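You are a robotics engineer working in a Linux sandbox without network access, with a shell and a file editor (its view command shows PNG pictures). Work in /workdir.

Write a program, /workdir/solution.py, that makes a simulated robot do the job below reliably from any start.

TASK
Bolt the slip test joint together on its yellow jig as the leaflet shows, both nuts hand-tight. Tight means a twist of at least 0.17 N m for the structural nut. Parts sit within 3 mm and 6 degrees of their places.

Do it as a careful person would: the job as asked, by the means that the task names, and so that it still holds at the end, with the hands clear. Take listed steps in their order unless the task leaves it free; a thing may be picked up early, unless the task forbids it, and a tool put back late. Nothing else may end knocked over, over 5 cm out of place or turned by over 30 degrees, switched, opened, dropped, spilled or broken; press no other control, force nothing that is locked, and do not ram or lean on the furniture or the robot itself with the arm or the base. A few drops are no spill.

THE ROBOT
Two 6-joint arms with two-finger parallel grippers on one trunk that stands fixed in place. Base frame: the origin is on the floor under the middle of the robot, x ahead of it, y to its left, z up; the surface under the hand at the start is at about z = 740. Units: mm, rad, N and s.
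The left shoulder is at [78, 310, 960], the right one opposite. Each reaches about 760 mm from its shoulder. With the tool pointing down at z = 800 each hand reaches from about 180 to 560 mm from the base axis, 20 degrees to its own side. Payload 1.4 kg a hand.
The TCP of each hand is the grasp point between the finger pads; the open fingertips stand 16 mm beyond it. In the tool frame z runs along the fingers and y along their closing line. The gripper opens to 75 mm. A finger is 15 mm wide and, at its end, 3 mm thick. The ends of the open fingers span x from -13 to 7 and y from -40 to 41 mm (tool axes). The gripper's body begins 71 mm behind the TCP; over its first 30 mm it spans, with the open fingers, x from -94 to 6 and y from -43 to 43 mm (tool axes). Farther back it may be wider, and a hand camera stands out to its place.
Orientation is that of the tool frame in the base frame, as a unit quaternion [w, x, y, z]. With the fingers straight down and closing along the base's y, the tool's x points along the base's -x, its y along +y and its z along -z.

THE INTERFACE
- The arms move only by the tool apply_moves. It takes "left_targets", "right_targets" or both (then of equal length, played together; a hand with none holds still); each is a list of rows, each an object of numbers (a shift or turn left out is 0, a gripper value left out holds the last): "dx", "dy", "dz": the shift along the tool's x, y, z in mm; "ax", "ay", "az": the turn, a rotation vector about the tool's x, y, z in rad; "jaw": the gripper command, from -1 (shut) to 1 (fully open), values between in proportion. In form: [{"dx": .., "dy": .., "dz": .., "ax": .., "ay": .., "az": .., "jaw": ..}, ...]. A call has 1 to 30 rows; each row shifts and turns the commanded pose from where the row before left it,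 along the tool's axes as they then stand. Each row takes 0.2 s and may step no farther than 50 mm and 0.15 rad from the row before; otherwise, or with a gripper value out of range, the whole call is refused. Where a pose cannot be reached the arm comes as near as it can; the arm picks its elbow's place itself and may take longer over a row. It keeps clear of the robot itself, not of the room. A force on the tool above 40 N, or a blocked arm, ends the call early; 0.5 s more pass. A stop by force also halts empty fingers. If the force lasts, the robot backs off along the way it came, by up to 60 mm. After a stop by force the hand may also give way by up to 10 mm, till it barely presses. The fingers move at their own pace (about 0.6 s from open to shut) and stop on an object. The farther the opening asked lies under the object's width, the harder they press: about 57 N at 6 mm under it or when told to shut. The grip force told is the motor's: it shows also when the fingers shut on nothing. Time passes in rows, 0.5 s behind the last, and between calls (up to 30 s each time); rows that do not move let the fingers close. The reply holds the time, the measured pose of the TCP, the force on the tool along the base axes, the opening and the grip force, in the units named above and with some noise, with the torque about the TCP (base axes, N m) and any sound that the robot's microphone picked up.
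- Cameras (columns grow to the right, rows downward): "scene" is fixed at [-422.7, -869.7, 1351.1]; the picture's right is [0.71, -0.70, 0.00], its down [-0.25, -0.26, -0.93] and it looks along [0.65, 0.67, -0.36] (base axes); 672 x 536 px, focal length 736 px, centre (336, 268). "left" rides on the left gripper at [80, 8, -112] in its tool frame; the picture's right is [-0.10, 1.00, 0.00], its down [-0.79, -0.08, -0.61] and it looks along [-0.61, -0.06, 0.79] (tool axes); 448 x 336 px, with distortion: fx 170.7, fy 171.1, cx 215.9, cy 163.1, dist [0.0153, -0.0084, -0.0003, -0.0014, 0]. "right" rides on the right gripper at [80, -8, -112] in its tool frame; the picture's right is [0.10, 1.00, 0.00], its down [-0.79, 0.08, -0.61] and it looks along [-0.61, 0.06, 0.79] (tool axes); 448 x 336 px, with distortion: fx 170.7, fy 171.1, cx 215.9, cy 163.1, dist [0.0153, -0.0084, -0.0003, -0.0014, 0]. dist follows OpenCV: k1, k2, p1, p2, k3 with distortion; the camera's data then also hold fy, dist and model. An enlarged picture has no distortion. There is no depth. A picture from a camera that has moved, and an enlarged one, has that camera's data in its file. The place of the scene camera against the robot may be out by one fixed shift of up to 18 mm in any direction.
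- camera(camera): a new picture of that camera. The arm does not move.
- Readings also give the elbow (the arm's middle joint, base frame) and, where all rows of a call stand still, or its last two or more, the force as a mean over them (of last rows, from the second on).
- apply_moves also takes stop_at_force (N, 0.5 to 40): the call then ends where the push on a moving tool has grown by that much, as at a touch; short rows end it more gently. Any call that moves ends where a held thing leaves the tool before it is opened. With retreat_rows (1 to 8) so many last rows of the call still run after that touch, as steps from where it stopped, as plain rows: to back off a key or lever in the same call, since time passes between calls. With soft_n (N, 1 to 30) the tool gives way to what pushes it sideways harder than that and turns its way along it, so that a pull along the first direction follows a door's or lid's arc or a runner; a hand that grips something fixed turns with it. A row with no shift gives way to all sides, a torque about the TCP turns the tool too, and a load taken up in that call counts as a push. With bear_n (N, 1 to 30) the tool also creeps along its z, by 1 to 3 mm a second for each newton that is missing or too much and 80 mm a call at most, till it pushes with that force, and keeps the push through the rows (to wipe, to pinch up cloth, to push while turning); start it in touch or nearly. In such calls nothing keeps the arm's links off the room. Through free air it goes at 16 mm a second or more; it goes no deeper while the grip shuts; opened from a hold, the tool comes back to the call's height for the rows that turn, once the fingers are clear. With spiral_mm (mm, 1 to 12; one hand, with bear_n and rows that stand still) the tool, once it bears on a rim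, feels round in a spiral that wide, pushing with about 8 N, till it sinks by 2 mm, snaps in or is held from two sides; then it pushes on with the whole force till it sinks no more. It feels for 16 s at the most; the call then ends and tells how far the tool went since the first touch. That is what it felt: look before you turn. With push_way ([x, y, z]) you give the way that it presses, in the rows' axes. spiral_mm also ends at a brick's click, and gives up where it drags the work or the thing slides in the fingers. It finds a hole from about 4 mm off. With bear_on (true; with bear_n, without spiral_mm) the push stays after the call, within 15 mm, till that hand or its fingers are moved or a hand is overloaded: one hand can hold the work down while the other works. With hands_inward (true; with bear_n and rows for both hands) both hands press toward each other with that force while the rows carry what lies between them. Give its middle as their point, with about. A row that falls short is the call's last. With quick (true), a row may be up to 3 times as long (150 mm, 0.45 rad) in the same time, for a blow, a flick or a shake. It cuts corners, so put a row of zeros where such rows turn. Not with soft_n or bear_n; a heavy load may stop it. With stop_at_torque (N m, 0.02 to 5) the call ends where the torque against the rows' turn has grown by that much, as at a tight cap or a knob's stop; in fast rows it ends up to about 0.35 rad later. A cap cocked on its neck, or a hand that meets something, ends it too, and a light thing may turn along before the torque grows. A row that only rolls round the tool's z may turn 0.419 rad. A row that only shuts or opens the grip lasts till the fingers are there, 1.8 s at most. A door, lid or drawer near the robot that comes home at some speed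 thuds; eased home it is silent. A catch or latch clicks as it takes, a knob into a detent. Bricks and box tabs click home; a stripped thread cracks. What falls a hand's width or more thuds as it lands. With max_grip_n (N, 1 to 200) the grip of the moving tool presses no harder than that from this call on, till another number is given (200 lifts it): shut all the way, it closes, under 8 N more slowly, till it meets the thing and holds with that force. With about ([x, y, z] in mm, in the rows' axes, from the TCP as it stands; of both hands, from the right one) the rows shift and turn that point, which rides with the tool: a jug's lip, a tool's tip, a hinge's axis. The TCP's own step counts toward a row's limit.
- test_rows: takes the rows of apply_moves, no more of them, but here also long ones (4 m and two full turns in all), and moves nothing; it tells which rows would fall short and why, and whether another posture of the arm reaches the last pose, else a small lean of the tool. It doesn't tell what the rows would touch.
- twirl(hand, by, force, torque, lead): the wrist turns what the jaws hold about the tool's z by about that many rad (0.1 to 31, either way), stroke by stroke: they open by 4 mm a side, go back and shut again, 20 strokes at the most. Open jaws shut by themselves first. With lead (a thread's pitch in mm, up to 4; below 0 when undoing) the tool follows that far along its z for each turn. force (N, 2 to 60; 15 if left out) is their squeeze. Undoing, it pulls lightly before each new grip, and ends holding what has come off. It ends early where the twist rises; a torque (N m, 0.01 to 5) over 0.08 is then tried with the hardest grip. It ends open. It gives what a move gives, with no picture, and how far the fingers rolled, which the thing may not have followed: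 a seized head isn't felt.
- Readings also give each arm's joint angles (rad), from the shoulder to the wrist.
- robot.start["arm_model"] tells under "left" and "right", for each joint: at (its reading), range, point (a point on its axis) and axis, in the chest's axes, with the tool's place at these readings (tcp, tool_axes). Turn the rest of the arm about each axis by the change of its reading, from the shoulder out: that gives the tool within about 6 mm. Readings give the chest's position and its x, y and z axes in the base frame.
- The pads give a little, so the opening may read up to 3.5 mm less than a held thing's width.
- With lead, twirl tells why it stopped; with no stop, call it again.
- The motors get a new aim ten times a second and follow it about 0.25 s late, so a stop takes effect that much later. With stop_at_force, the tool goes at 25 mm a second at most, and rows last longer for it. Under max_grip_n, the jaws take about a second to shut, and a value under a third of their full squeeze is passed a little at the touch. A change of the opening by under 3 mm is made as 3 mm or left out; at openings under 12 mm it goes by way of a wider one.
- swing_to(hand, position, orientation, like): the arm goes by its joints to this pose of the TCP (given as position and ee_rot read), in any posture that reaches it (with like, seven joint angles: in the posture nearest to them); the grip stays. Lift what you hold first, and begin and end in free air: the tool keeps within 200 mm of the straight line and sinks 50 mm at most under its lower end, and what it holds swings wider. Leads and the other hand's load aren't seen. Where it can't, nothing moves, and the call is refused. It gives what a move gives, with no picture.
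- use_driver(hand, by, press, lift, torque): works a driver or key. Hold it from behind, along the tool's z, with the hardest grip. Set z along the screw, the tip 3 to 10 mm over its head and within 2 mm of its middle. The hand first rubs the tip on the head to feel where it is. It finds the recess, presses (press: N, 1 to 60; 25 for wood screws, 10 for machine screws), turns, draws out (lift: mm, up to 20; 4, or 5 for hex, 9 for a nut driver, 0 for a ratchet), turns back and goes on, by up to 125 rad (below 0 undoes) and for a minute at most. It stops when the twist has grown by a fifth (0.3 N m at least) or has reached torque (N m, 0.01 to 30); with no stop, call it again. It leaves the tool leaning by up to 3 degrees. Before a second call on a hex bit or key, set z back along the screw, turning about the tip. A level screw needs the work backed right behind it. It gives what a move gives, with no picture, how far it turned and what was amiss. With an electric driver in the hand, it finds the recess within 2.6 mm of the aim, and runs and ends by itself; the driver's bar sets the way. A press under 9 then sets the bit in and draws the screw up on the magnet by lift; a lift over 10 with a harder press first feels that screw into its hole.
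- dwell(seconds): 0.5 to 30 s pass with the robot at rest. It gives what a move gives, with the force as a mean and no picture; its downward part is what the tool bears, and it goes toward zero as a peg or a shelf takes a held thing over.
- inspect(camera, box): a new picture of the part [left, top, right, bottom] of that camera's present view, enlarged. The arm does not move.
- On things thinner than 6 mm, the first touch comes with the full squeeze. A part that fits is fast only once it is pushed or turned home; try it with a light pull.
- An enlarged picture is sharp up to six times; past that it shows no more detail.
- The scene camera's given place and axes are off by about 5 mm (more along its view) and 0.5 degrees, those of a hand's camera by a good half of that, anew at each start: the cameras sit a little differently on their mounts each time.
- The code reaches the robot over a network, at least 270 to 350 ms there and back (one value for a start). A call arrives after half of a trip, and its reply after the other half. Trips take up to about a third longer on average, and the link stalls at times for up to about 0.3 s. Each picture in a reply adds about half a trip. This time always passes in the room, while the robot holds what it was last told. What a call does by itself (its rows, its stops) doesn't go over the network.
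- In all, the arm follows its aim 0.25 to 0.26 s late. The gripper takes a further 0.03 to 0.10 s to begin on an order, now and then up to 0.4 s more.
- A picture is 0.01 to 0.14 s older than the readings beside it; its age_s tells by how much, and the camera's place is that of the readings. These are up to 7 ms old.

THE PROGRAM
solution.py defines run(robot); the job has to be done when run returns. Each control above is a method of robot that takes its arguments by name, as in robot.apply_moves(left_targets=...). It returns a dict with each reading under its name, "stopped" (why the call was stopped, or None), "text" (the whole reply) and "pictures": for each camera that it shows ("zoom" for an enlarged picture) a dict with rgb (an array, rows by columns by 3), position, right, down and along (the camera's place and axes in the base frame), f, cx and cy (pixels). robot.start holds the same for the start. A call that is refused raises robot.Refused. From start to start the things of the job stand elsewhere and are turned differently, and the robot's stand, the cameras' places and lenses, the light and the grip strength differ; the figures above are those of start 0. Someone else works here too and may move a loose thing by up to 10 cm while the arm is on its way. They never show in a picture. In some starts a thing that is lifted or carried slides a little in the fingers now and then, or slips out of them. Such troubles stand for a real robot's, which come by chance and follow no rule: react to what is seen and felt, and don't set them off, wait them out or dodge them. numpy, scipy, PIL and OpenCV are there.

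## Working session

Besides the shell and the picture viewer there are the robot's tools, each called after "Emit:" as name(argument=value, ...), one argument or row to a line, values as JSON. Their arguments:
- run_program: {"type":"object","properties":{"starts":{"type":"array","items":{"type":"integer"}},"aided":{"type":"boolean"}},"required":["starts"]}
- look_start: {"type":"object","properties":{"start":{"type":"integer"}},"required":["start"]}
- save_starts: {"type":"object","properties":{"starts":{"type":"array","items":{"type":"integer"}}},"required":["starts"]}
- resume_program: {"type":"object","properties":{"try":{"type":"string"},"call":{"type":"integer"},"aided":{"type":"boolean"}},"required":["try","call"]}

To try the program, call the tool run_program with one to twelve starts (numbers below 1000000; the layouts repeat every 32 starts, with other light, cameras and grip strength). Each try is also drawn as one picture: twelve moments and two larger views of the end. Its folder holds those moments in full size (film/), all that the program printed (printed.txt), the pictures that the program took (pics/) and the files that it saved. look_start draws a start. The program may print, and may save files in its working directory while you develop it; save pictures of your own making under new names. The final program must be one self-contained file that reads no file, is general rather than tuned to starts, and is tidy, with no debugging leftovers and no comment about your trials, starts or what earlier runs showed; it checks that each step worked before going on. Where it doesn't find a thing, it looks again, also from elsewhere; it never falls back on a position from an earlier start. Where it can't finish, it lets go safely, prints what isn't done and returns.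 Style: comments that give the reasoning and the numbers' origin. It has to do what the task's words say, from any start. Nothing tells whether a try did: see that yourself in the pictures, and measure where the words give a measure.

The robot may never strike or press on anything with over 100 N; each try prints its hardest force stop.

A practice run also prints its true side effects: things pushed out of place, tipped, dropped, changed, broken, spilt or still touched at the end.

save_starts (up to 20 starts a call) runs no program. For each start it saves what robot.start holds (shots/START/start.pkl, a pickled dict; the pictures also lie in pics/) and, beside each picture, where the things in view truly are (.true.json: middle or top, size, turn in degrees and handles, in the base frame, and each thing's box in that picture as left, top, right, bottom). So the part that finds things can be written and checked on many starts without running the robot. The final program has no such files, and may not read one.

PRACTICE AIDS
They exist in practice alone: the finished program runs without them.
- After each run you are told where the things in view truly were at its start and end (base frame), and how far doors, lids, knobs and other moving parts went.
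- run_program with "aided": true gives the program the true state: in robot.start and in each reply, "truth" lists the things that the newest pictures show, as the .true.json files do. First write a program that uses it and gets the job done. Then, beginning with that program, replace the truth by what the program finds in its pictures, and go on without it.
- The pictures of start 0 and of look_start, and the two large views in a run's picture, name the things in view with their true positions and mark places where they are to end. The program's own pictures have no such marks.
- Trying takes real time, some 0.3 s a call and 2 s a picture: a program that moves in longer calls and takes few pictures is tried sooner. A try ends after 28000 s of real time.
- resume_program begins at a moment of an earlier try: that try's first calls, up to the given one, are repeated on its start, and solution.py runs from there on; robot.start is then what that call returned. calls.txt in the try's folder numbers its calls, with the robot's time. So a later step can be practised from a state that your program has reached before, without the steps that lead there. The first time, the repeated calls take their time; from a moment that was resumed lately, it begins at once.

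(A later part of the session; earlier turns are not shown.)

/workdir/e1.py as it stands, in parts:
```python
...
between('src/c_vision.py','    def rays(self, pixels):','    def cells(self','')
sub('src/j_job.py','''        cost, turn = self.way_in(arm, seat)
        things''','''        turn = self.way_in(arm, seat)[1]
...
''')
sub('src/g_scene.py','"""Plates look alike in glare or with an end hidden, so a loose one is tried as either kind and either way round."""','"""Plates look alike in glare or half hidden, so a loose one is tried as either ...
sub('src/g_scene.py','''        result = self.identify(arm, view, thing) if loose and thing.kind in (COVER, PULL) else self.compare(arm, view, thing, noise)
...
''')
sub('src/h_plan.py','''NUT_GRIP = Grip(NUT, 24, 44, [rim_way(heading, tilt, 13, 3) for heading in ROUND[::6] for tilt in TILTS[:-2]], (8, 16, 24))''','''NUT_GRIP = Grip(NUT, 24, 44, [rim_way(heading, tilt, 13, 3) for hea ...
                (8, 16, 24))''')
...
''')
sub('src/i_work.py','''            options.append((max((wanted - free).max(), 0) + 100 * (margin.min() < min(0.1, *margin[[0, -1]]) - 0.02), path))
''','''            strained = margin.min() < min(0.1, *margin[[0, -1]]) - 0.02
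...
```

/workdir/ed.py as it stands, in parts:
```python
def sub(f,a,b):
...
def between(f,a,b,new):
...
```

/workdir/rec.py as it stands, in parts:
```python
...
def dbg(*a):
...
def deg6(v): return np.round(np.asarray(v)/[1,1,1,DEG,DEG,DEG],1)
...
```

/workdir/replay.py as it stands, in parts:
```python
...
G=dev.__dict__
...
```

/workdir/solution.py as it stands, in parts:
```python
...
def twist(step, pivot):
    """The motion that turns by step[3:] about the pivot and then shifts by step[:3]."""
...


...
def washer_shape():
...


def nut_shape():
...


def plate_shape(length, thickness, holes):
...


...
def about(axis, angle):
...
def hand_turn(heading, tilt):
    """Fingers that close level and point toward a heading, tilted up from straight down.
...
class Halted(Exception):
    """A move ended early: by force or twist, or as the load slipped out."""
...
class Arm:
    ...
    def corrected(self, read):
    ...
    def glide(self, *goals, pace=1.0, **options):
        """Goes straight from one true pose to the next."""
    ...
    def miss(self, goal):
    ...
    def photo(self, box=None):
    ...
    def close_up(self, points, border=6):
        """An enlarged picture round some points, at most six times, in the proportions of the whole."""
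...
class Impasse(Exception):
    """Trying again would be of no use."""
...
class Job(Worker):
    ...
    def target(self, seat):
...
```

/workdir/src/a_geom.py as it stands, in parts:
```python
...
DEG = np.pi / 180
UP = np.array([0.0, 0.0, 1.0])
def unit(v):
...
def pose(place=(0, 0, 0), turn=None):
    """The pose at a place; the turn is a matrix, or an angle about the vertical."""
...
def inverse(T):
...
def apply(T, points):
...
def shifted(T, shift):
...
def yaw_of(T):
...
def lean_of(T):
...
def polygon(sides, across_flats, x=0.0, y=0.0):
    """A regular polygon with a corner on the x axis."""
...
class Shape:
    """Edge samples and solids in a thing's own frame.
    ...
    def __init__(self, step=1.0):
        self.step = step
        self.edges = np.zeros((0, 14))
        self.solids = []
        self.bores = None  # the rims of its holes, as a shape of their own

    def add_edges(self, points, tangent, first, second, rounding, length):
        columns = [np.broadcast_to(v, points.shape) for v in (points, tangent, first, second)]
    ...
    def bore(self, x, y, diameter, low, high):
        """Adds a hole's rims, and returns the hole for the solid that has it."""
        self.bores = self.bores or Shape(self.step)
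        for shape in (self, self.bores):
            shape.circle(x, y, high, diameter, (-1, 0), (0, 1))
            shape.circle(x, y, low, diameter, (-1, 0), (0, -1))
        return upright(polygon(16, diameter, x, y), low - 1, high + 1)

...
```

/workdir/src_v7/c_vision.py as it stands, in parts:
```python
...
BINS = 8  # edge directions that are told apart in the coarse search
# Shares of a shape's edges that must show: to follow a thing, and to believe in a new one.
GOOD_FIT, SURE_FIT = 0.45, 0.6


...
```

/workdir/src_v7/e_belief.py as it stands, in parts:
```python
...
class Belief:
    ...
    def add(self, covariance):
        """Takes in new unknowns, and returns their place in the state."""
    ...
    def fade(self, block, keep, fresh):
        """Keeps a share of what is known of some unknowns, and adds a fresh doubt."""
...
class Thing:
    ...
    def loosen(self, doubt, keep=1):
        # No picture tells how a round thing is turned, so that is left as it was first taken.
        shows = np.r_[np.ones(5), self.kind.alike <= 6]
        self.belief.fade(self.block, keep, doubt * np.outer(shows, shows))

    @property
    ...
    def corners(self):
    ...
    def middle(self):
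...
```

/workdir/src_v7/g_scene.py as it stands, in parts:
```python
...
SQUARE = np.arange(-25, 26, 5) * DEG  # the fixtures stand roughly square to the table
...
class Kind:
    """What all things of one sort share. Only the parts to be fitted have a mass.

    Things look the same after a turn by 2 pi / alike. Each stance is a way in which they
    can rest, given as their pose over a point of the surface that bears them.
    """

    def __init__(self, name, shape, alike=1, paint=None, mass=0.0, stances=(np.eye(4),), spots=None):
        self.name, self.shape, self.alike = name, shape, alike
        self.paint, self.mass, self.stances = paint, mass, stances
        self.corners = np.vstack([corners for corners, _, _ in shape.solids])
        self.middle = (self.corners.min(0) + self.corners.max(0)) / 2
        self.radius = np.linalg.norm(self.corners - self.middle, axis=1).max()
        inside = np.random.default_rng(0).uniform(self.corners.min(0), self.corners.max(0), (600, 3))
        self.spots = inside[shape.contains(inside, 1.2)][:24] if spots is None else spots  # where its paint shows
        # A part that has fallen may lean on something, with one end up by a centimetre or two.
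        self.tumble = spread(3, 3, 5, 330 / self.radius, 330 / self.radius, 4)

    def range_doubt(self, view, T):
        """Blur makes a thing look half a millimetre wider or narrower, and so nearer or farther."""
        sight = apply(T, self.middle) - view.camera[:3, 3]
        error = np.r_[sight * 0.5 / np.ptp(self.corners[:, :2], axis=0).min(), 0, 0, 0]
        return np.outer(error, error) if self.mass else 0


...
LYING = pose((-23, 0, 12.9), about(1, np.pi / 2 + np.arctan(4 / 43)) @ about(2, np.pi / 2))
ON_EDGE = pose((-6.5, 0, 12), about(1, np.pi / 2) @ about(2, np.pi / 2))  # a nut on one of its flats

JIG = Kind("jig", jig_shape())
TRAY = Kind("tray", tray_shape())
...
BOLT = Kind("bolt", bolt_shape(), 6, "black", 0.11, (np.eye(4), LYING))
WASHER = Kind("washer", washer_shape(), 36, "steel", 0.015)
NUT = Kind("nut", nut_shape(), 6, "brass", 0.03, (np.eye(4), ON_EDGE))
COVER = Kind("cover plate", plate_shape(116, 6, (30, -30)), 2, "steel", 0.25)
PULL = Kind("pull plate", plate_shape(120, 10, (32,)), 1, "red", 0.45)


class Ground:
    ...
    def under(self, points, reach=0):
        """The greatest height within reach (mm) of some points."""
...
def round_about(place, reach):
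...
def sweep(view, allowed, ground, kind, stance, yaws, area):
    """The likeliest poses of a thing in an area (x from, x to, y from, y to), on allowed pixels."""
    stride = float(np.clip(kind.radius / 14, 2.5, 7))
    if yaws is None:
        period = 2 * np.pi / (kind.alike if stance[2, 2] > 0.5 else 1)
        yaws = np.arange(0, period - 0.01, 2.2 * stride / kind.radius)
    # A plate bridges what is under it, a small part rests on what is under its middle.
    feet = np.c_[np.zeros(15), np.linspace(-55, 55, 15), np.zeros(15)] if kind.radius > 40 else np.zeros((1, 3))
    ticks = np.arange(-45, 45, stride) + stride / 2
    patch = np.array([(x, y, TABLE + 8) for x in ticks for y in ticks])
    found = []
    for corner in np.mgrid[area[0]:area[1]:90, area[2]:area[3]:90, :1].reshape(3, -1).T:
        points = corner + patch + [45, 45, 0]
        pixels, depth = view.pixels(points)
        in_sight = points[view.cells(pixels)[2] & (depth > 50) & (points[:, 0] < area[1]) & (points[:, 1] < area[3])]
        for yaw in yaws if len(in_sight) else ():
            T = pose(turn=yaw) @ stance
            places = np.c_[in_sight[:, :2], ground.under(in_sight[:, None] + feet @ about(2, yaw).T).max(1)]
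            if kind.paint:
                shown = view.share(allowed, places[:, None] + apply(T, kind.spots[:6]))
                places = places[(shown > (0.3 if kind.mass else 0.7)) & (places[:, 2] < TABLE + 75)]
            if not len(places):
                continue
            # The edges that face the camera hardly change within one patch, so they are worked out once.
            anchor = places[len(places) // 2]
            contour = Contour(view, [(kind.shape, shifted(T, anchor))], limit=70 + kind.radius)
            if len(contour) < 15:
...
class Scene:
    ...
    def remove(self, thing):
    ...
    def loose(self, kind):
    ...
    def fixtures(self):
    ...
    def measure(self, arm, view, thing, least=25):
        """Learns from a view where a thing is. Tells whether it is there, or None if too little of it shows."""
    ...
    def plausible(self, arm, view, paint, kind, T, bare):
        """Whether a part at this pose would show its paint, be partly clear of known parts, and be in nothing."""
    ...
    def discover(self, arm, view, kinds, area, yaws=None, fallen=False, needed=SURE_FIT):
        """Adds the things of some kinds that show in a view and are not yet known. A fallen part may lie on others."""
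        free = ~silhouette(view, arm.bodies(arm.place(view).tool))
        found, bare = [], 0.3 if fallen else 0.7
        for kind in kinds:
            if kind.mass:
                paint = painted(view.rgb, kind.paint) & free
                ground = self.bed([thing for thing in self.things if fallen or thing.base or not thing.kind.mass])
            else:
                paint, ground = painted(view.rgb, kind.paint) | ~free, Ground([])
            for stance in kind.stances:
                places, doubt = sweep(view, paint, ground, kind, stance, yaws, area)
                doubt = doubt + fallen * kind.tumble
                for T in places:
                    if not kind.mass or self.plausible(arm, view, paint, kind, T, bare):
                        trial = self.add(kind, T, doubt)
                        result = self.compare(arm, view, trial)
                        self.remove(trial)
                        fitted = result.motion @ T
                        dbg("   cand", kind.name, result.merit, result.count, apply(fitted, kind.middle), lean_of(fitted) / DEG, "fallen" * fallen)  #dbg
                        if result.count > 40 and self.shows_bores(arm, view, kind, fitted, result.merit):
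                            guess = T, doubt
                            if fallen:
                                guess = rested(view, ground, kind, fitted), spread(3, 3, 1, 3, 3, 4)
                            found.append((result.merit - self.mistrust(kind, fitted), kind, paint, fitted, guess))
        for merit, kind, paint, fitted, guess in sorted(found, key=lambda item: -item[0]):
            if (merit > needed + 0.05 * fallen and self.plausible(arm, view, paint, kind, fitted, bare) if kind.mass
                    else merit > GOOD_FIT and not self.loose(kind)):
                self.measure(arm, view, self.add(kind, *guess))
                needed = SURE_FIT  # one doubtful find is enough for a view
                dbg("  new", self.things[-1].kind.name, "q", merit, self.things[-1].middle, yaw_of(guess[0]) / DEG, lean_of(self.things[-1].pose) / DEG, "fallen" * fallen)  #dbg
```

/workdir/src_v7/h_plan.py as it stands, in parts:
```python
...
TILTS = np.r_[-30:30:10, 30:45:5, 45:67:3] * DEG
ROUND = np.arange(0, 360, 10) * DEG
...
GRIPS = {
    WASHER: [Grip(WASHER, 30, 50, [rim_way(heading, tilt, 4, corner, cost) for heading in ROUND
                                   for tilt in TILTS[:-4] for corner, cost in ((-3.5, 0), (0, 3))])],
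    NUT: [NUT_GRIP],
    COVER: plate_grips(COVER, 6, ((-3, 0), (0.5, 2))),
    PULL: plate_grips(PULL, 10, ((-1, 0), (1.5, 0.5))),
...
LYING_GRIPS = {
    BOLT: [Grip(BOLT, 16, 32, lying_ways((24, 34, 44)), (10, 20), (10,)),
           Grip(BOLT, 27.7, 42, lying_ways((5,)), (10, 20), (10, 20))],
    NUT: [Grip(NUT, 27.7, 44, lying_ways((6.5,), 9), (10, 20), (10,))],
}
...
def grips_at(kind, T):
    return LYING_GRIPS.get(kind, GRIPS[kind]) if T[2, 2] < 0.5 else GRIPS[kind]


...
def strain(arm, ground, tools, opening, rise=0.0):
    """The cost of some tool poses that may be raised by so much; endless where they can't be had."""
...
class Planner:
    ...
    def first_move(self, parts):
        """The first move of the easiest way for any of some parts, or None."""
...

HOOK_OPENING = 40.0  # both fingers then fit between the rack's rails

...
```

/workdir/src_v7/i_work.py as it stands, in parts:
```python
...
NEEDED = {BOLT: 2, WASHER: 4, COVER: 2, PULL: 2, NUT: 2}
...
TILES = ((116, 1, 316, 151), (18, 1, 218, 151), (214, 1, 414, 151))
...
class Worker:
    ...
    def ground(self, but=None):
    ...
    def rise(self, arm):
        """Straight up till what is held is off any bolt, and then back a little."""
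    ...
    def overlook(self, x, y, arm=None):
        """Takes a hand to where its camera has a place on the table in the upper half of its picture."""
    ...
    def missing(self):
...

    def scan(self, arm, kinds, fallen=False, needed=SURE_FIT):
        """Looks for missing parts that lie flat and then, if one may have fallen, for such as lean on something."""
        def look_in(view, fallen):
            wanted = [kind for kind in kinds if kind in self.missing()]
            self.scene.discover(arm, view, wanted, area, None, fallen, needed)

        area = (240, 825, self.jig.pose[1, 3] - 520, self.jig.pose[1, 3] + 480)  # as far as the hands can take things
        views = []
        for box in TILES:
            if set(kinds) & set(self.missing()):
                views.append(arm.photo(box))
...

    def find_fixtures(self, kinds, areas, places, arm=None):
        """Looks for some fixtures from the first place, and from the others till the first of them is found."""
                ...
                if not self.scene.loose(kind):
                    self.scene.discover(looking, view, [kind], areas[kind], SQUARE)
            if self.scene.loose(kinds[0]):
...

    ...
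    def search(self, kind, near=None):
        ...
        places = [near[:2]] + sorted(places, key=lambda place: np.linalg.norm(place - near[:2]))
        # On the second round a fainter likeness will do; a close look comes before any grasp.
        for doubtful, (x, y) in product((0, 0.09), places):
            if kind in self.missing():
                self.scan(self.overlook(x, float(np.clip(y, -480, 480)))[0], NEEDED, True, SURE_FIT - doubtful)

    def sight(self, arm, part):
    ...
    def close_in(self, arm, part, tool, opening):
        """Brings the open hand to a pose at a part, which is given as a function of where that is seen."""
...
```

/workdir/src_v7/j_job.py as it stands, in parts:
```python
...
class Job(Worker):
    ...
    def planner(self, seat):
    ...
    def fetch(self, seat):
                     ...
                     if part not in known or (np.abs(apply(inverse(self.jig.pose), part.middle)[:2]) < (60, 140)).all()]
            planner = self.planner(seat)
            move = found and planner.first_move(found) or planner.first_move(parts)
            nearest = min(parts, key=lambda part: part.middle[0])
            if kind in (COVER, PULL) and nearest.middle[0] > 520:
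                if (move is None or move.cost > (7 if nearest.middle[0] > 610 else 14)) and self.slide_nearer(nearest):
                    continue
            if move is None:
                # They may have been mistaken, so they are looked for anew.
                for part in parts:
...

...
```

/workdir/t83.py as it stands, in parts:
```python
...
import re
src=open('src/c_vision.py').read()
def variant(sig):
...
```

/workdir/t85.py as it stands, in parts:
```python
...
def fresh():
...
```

```bash
cd /workdir && cat > e2.py <<'E'
from ed import *
# ---- shapes know their holes
sub('a_geom.py','''        self.bores = None  # the rims of its holes, as a shape of their own
''','''        self.bores = None  # the rims of its holes, as a shape of their own
        self.mouths = []  # the middles of its holes, at its top
''')
sub('a_geom.py','''        self.bores = self.bores or Shape(self.step)
''','''        self.bores = self.bores or Shape(self.step)
        self.mouths.append(np.array([x, y, high]))
''')
sub('e_belief.py','''        # No picture tells how a round thing is turned, so that is left as it was first taken.
        shows = np.r_[np.ones(5), self.kind.alike <= 6]
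        self.belief.fade(self.block, keep, doubt * np.outer(shows, shows))
''','''        # No picture tells how a round thing is turned about its axis, so that is left as it was first taken.
        spin = np.r_[0, 0, 0, self.origin[:3, 2]] * (self.kind.alike > 6)
        shows = np.eye(6) - np.outer(spin, spin)
        self.belief.fade(self.block, keep, shows @ doubt @ shows)
''')
sub('c_vision.py','''# Shares of a shape's edges that must show: to follow a thing, and to believe in a new one.
GOOD_FIT, SURE_FIT = 0.45, 0.6
''','''# Shares of a shape's edges that must show: to take a closer look, to follow a thing, and to believe in a new one.
FAINT_FIT, GOOD_FIT, SURE_FIT = 0.38, 0.45, 0.6
''')
# ---- stances of fallen parts
sub('g_scene.py','''    can rest, given as their pose over a point of the surface that bears them.
    """

    def __init__(self, name, shape, alike=1, paint=None, mass=0.0, stances=(np.eye(4),), spots=None):
        self.name, self.shape, self.alike = name, shape, alike
        self.paint, self.mass, self.stances = paint, mass, stances
''','''    can rest, given as their pose over a point of the surface that bears them. The falls
    are further stances, which they take only by mishap.
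    """

    def __init__(self, name, shape, alike=1, paint=None, mass=0.0, stances=(np.eye(4),), falls=(), spots=None):
        self.name, self.shape, self.alike = name, shape, alike
        self.paint, self.mass, self.stances, self.falls = paint, mass, stances, falls
''')
sub('g_scene.py','''ON_EDGE = pose((-6.5, 0, 12), about(1, np.pi / 2) @ about(2, np.pi / 2))  # a nut on one of its flats
''','''ON_FLAT = pose((-6.5, 0, 12), about(1, np.pi / 2) @ about(2, np.pi / 2))  # of a nut
ON_EDGE = pose((-2, 0, 15), about(1, np.pi / 2))  # of a washer that has rolled
# A plate with one side, or one end, up on the jig.
LEANING = tuple(T for sign in (1, -1) for T in (pose((0, 0, 12.5), about(1, sign * 30 * DEG)),
                                                pose(turn=about(0, sign * 16 * DEG))))
''')
sub('g_scene.py','''WASHER = Kind("washer", washer_shape(), 36, "steel", 0.015)
NUT = Kind("nut", nut_shape(), 6, "brass", 0.03, (np.eye(4), ON_EDGE))
COVER = Kind("cover plate", plate_shape(116, 6, (30, -30)), 2, "steel", 0.25)
PULL = Kind("pull plate", plate_shape(120, 10, (32,)), 1, "red", 0.45)
''','''WASHER = Kind("washer", washer_shape(), 36, "steel", 0.015, falls=(ON_EDGE,))
NUT = Kind("nut", nut_shape(), 6, "brass", 0.03, (np.eye(4), ON_FLAT))
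COVER = Kind("cover plate", plate_shape(116, 6, (30, -30)), 2, "steel", 0.25, falls=LEANING)
PULL = Kind("pull plate", plate_shape(120, 10, (32,)), 1, "red", 0.45, falls=LEANING)
''')
sub('g_scene.py','''    feet = np.c_[np.zeros(15), np.linspace(-55, 55, 15), np.zeros(15)] if kind.radius > 40 else np.zeros((1, 3))
''','''    feet = np.outer(np.linspace(-55, 55, 15) if kind.radius > 40 else 0, stance[:3, 1])
''')
sub('g_scene.py','''            places = np.c_[in_sight[:, :2], ground.under(in_sight[:, None] + feet @ about(2, yaw).T).max(1)]
''','''            heights = ground.under(in_sight[:, None] + feet @ about(2, yaw).T) - feet[:, 2]
            places = np.c_[in_sight[:, :2], heights.max(1)]
''')
sub('g_scene.py','''        """Adds the things of some kinds that show in a view and are not yet known. A fallen part may lie on others."""
''','''        """Adds the things of some kinds that show in a view and are not yet known. A fallen part may lie on others.

        Returns the likenesses that were too faint for that: their merit, kind and place.
        """
''')
sub('g_scene.py','''        found, bare = [], 0.3 if fallen else 0.7
''','''        found, faint, bare = [], [], 0.3 if fallen else 0.7
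''')
sub('g_scene.py','''            for stance in kind.stances:
                places''','''            for stance in kind.stances + fallen * kind.falls:
                places''')
between('g_scene.py','''        for merit, kind, paint, fitted, guess in sorted(found''',None,'''        for merit, kind, paint, fitted, guess in sorted(found, key=lambda item: -item[0]):
            if merit < FAINT_FIT or (not self.plausible(arm, view, paint, kind, fitted, bare) if kind.mass
                                     else self.loose(kind)):
                continue
            if merit > needed + 0.05 * fallen:
                self.measure(arm, view, self.add(kind, *guess))
                needed = SURE_FIT  # one doubtful find is enough for a view
                dbg("  new", self.things[-1].kind.name, "q", merit, self.things[-1].middle, yaw_of(guess[0]) / DEG, lean_of(self.things[-1].pose) / DEG, "fallen" * fallen)  #dbg
            else:
                faint.append((merit, kind, apply(fitted, kind.middle)))
        return faint
''')
sub('i_work.py','''self.scene.discover(looking, view, [kind], areas[kind], SQUARE)''','''self.scene.discover(looking, view, [kind], areas[kind], SQUARE, needed=GOOD_FIT)''')
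between('i_work.py','''    def scan(self''','''    def find_fixtures''','''    def scan(self, arm, kinds, thorough=False):
        """Looks for missing parts that lie flat. A thorough look goes on to such as lean on something,
        and to faint likenesses."""
        def look_in(view, fallen):
            wanted = [kind for kind in kinds if kind in self.missing()]
            return [(*find, fallen) for find in self.scene.discover(arm, view, wanted, area, None, fallen)]

        area = (240, 825, self.jig.pose[1, 3] - 520, self.jig.pose[1, 3] + 480)  # as far as the hands can take things
        views, faint = [], []
        for box in TILES:
            if set(kinds) & set(self.missing()):
                views.append(arm.photo(box))
                for fixture in self.scene.fixtures():
                    if fixture.kind in (JIG, TRAY):
                        self.scene.measure(arm, views[-1], fixture, 150)
                faint += look_in(views[-1], False)
        if not thorough:
            return
        for view in views:
            faint += look_in(view, True)
        # A blurred camera loses the faint edges of a far, dark part. More enlarged, it stands out from the clutter.
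        tried = []
        for _, kind, place, fallen in sorted(faint, key=lambda find: -find[0]):
            if kind in self.missing() and len(tried) < 3 and all(np.linalg.norm(place - other) > 20 for other in tried):
                tried.append(place)
                view = arm.close_up(place + kind.radius * np.r_[np.eye(3), -np.eye(3)], 10)
                dbg("  closer", kind.name, float(_), place, "fallen" * fallen)  #dbg
                self.scene.discover(arm, view, [kind], round_about(place, 20), None, fallen, SURE_FIT - 0.1)

''')
sub('i_work.py','''        # On the second round a fainter likeness will do; a close look comes before any grasp.
        for doubtful, (x, y) in product((0, 0.09), places):
            if kind in self.missing():
                self.scan(self.overlook(x, float(np.clip(y, -480, 480)))[0], NEEDED, True, SURE_FIT - doubtful)
''','''        # Glare and shadows change with the place, so the second round is made from a little aside.
        for aside, (x, y) in product((0, 60), places):
            if kind in self.missing():
                self.scan(self.overlook(x + aside, float(np.clip(y + aside, -480, 480)))[0], NEEDED, True)
''')
# ---- shoving
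between('h_plan.py','''HOOK_OPENING = ''',None,'''def fingertips(heading, tilt, place):
    """The tool pose that has the lowest edge of the fingertips at a place."""
    R = hand_turn(heading, tilt)
    return pose(place - R @ [6.5, 0, 16], R)


HOOK_OPENING = 40.0  # both fingers then fit between the rack's rails
# Shut fingers are a wedge that fits 5 mm deep into a plate's hole, with its edge 3 mm short of the middle.
WEDGES = np.array([fingertips(heading, tilt * DEG, about(2, heading) @ [-3, 0, -5])
                   for heading in ROUND[::2] for tilt in (20, 28, 36, 44)])


def hook(arms, ground, part):
    """For a plate out of easy reach: a cost, an arm, and a tool pose (in the plate's frame) behind its far side."""
    away = pose(turn=0.0 if part.pose[0, 0] > 0 else np.pi)
    top = part.kind.corners[:, 2].max()
    # The finger's sloping front edge passes the plate's upper edge by 5 mm.
    tools = np.array([away @ fingertips(0, tilt, np.array([30 + (top - corner) * np.tan(tilt), 0, corner]))
                      for tilt in TILTS[TILTS > 0] for corner in (-2, 1)])
    costs = np.array([strain(arm, ground, part.pose @ tools, HOOK_OPENING) for arm in arms])
    which, way = np.unravel_index(costs.argmin(), costs.shape)
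    return costs.min(), arms[which], tools[way]


def shoves(ground, part):
    """Ways to move a fallen part with shut fingers: where their wedge starts, its shift, and a cost.

    A washer on its edge is pushed over, and a plate is drawn by a hole.
    """
    def cost(place):
        """The part should end in the open, and not far out."""
        around = apply(pose(place), polygon(12, 2 * part.kind.radius + 30) @ np.eye(2, 3))
        return 10 * (ground.under(around, 10) > place[2] + 3).mean() + max(place[0] - 480, 0) / 40

    T = part.pose
    if part.kind is WASHER and T[2, 2] < 0.5:
        for way in np.outer((1, -1), unit(T[:3, 2] * [1, 1, 0])):
            yield pose(part.middle - 24 * way + 8 * UP), 55 * way, cost(part.middle + 25 * way - 15 * UP)
    if part.kind not in (COVER, PULL):
        return
    underside = apply(T, np.mgrid[-24:25:8, -56:57:8, :1].reshape(3, -1).T)
    for heading in ROUND[::2]:
        levels, ends = np.maximum(underside[:, 2], ground.under(underside)), []
        for length in range(10, 160, 10):
            shift = about(2, heading) @ [length, 0, 0]
            heights = ground.under(underside + shift)
            if (heights > levels + 3).any():
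                break
            levels = np.minimum(levels, heights.max())
            shift[2] = heights.max() - T[2, 3]
            # Drawn by one hole the plate swings round, and its other end follows only after half its length or so.
            if length > 20:
                ends.append((cost(T[:3, 3] + shift) + abs(length - 100) / 30, shift))
        for mouth in part.kind.shape.mouths if ends else ():
            price, shift = min(ends, key=lambda end: end[0])
            start = T @ pose(mouth)
            yield start, shift + (T[2, 3] + mouth[2] - start[2, 3]) * UP, price


def best_shove(arms, ground, part):
    """The cost, the arm, the first tool pose and the shift of the easiest shove."""
    options = [(np.inf, None, None, None)]
    for (start, shift, price), arm in product(shoves(ground, part), arms):
        costs = strain(arm, ground, start @ WEDGES, 0) + strain(arm, ground, pose(shift) @ start @ WEDGES, 0, 2)
        options.append((costs.min() + price, arm, start @ WEDGES[costs.argmin()], shift))
    return min(options, key=lambda option: option[0])
''')
sub('h_plan.py','''    return LYING_GRIPS.get(kind, GRIPS[kind]) if T[2, 2] < 0.5 else GRIPS[kind]
''','''    return LYING_GRIPS.get(kind, []) if T[2, 2] < 0.5 else GRIPS[kind]
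''')
open('src/i_work.py','a').write('''
    def shove(self, part):
        """Moves a fallen part that can't be grasped as it lies. Tells whether there was a way to."""
        cost, arm, tool, shift = best_shove(self.arms, self.ground(part), part)
        dbg("shove", part.kind.name, part.middle, "lean", lean_of(part.pose) / DEG, "cost", float(cost), arm and arm.side, arm and ht(tool), shift)  #dbg
        if not np.isfinite(cost):
            return False
        tool = inverse(part.pose) @ tool
        try:
            self.close_in(arm, part, lambda: part.pose @ tool, 0)
            start, self.last_seen = part.pose @ tool, part.middle + shift
            self.scene.remove(part)
            # The fingers aim low early on, so that they follow a plate down when it comes off what it leans on.
            arm.glide(shifted(start, shift * [0.15, 0.15, 1] - UP), shifted(start, shift - UP), pace=0.25)
            dbg("  shoved miss", deg6(arm.miss(shifted(start, shift))), "F", arm.force)  #dbg
        finally:
            self.rise(arm)
        return True
''')
sub('j_job.py','''            planner = self.planner(seat)
            move = found and planner.first_move(found) or planner.first_move(parts)
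''','''            planner = self.planner(seat)
            move = planner.first_move(found)
            if found and move is None and self.shove(found[0]):
                continue
            move = move or planner.first_move(parts)
''')
sub('j_job.py','''            if move is None:
                # They may''','''            if (move is None or len(move.part.failed) > 1) and self.shove(move.part if move else nearest):
                continue
            if move is None:
                # They may''')
E
python e2.py && python build.py && python lint.py; cp final_v7.py solution.py
cat > t86.py <<'E'
from t85 import *
R,job=fresh();R.n=276;VERB[0]=True;t0=time.time()
G['dbg']=lambda *a:(a[0] in('  new','  closer') or a[0]=='   cand' and a[2]>.5) and print(' '.join(str(np.round(x,2).tolist()) if isinstance(x,(np.ndarray,float)) else str(x) for x in a))
job.scan(job.overlook(490,0,job.left)[0],NEEDED,True);print('t',time.time()-t0)
S=job.scene
p=S.loose(COVER)[0];print(p.middle,lean_of(p.pose)/DEG);t0=time.time()
for s in shoves(job.ground(p),p): print(s[0][:3,3],s[1],round(s[2],1))
c,arm,tool,shift=best_shove(job.arms,job.ground(p),p);print(c,arm.side,ht(tool),tool[:3,3],shift,time.time()-t0)
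E
python t86.py
```

```text
2430 lines
unused def run
# 277
# 278
   cand cover plate 0.57 220 [486.72, 0.49, 743.96] 0.08 
# 279
# 280
   cand cover plate 0.74 295 [487.26, 0.03, 753.28] 25.92 fallen
   cand cover plate 0.54 178 [496.79, 31.51, 777.84] 6.73 fallen
   cand cover plate 0.86 297 [487.35, 0.09, 753.15] 28.81 fallen
   cand cover plate 0.81 296 [487.03, 0.1, 753.65] 28.68 fallen
   cand cover plate 0.71 296 [487.3, 0.19, 753.21] 25.89 fallen
   cand cover plate 0.73 296 [486.45, -0.07, 754.56] 25.24 fallen
   cand cover plate 0.87 297 [487.27, 0.07, 753.29] 28.74 fallen
   cand cover plate 0.81 297 [486.86, 0.01, 753.94] 28.5 fallen
   cand cover plate 0.72 296 [487.25, 0.21, 753.3] 25.98 fallen
  new cover plate q 0.87 [486.26, 0.21, 754.78] 0.21 28.6 fallen
t 10.589134931564331
[486.26   0.21 754.78] 28.59808131208015
[484.65  30.19 757.63] [ 6.95 39.39  3.72] 6.5
[485.01 -29.81 757.2 ] [ 6.95 39.39  4.15] 6.5
[484.65  30.19 757.63] [-15.63  88.63 -11.63] 3.7
[485.01 -29.81 757.2 ] [-15.63  88.63 -11.2 ] 3.7
[484.65  30.19 757.63] [-50.    86.6  -11.63] 2.5
[485.01 -29.81 757.2 ] [-50.   86.6 -11.2] 2.5
[484.65  30.19 757.63] [-84.26  70.71 -11.63] 0.3
[485.01 -29.81 757.2 ] [-84.26  70.71 -11.2 ] 0.3
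[484.65  30.19 757.63] [-93.97  34.2  -11.63] 0.0
[485.01 -29.81 757.2 ] [-93.97  34.2  -11.2 ] 0.0
[484.65  30.19 757.63] [-100.      0.    -11.63] 0.0
[485.01 -29.81 757.2 ] [-100.     0.   -11.2] 0.0
[484.65  30.19 757.63] [-93.97 -34.2  -11.63] 0.0
[485.01 -29.81 757.2 ] [-93.97 -34.2  -11.2 ] 0.0
[484.65  30.19 757.63] [-84.26 -70.71 -11.63] 0.3
[485.01 -29.81 757.2 ] [-84.26 -70.71 -11.2 ] 0.3
[484.65  30.19 757.63] [ -60.   -103.92  -11.63] 3.2
[485.01 -29.81 757.2 ] [ -60.   -103.92  -11.2 ] 3.2
[484.65  30.19 757.63] [-12.16 -68.94 -11.63] 5.2
[485.01 -29.81 757.2 ] [-12.16 -68.94 -11.2 ] 5.2
[484.65  30.19 757.63] [  6.95 -39.39   3.72] 6.5
[485.01 -29.81 757.2 ] [  6.95 -39.39   4.15] 6.5
1.0927410677514602 left -36/39 [477.54 -28.41 767.11] [-93.97 -34.2  -11.2 ] 0.8334131240844727
```

```bash
cd /workdir && python - <<'E'
from ed import *
sub('h_plan.py','''            shift[2] = heights.max() - T[2, 3]
''','''            shift[2] = min(heights.max() - T[2, 3], 0)
''')
E
cat > tail_drop2.py <<'E'
# ---- lets plates and upper washers fall near the jig, to practise the recovery; ends before the nuts (development only)
_RNG=None;_DROPPED={};_send=Arm.send;_lower=Job.lower;_PLAN={};_fit=Job.fit_part
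def _lower2(job,arm,seat):
    global _RNG
    if _RNG is None: _RNG=np.random.default_rng(int(abs(_R.start['left_position'][0]*1000+_R.start['right_position'][1]*77)))
    n=len(job.fitted);_PLAN.clear()
    if n>=4 and n not in _DROPPED and _RNG.random()<(.75 if n<8 else .6):
        _PLAN.update(n=n,xy=job.target(seat)[:2,3],d=_RNG.uniform(35,100) if n<8 else _RNG.uniform(8,40))
    try: _lower(job,arm,seat)
    finally: _PLAN.clear()
def _send2(arm,aims,opening=None,**o):
    k=None
    if arm.held and opening is None and _PLAN:
        P=np.array([apply(arm.corrected(twist(-arm.lead,a[:3,3])@a)@arm.in_hand,arm.held.middle) for a in aims])
        near=np.linalg.norm(P[:,:2]-_PLAN['xy'],axis=1)<_PLAN['d']
        if near.any(): k=int(near.argmax())
    if k is None: return _send(arm,aims,opening,**o)
    _DROPPED[_PLAN['n']]=1;_PLAN.clear()
    if k>0: _send(arm,aims[:k])
    _send(arm,aims[k:k+1],min(arm.opening+25,75));_send(arm,[arm.aim]*2);_send(arm,[arm.aim],0)
    dbg('DROPPED',arm.held.name,P[k]);raise Halted('dropped')
def _fit2(job,seat):
    if seat.kind is NUT: raise Impasse('practice ends here')
    _fit(job,seat)
Arm.send=_send2;Job.lower=_lower2;Job.fit_part=_fit2
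E
cat m2.sh; timeout 500 python mock.py 3 16 | tail -4; python build.py rec.py tail_drop2.py
```

```text
for s in "$@"; do V=1 python mock.py $s 2>&1 | grep "SETBACK\|UNREACH\|Error\|File\|done\|gave up\|only\|stop$\|slide\|put aside" | cut -c1-150 | uniq | head -12; done
3 done 12 time 975 calls 414 pics 207 min margin 0.083 real 47
16 done 12 time 1021 calls 440 pics 212 min margin 0.084 real 48
2549 lines
```

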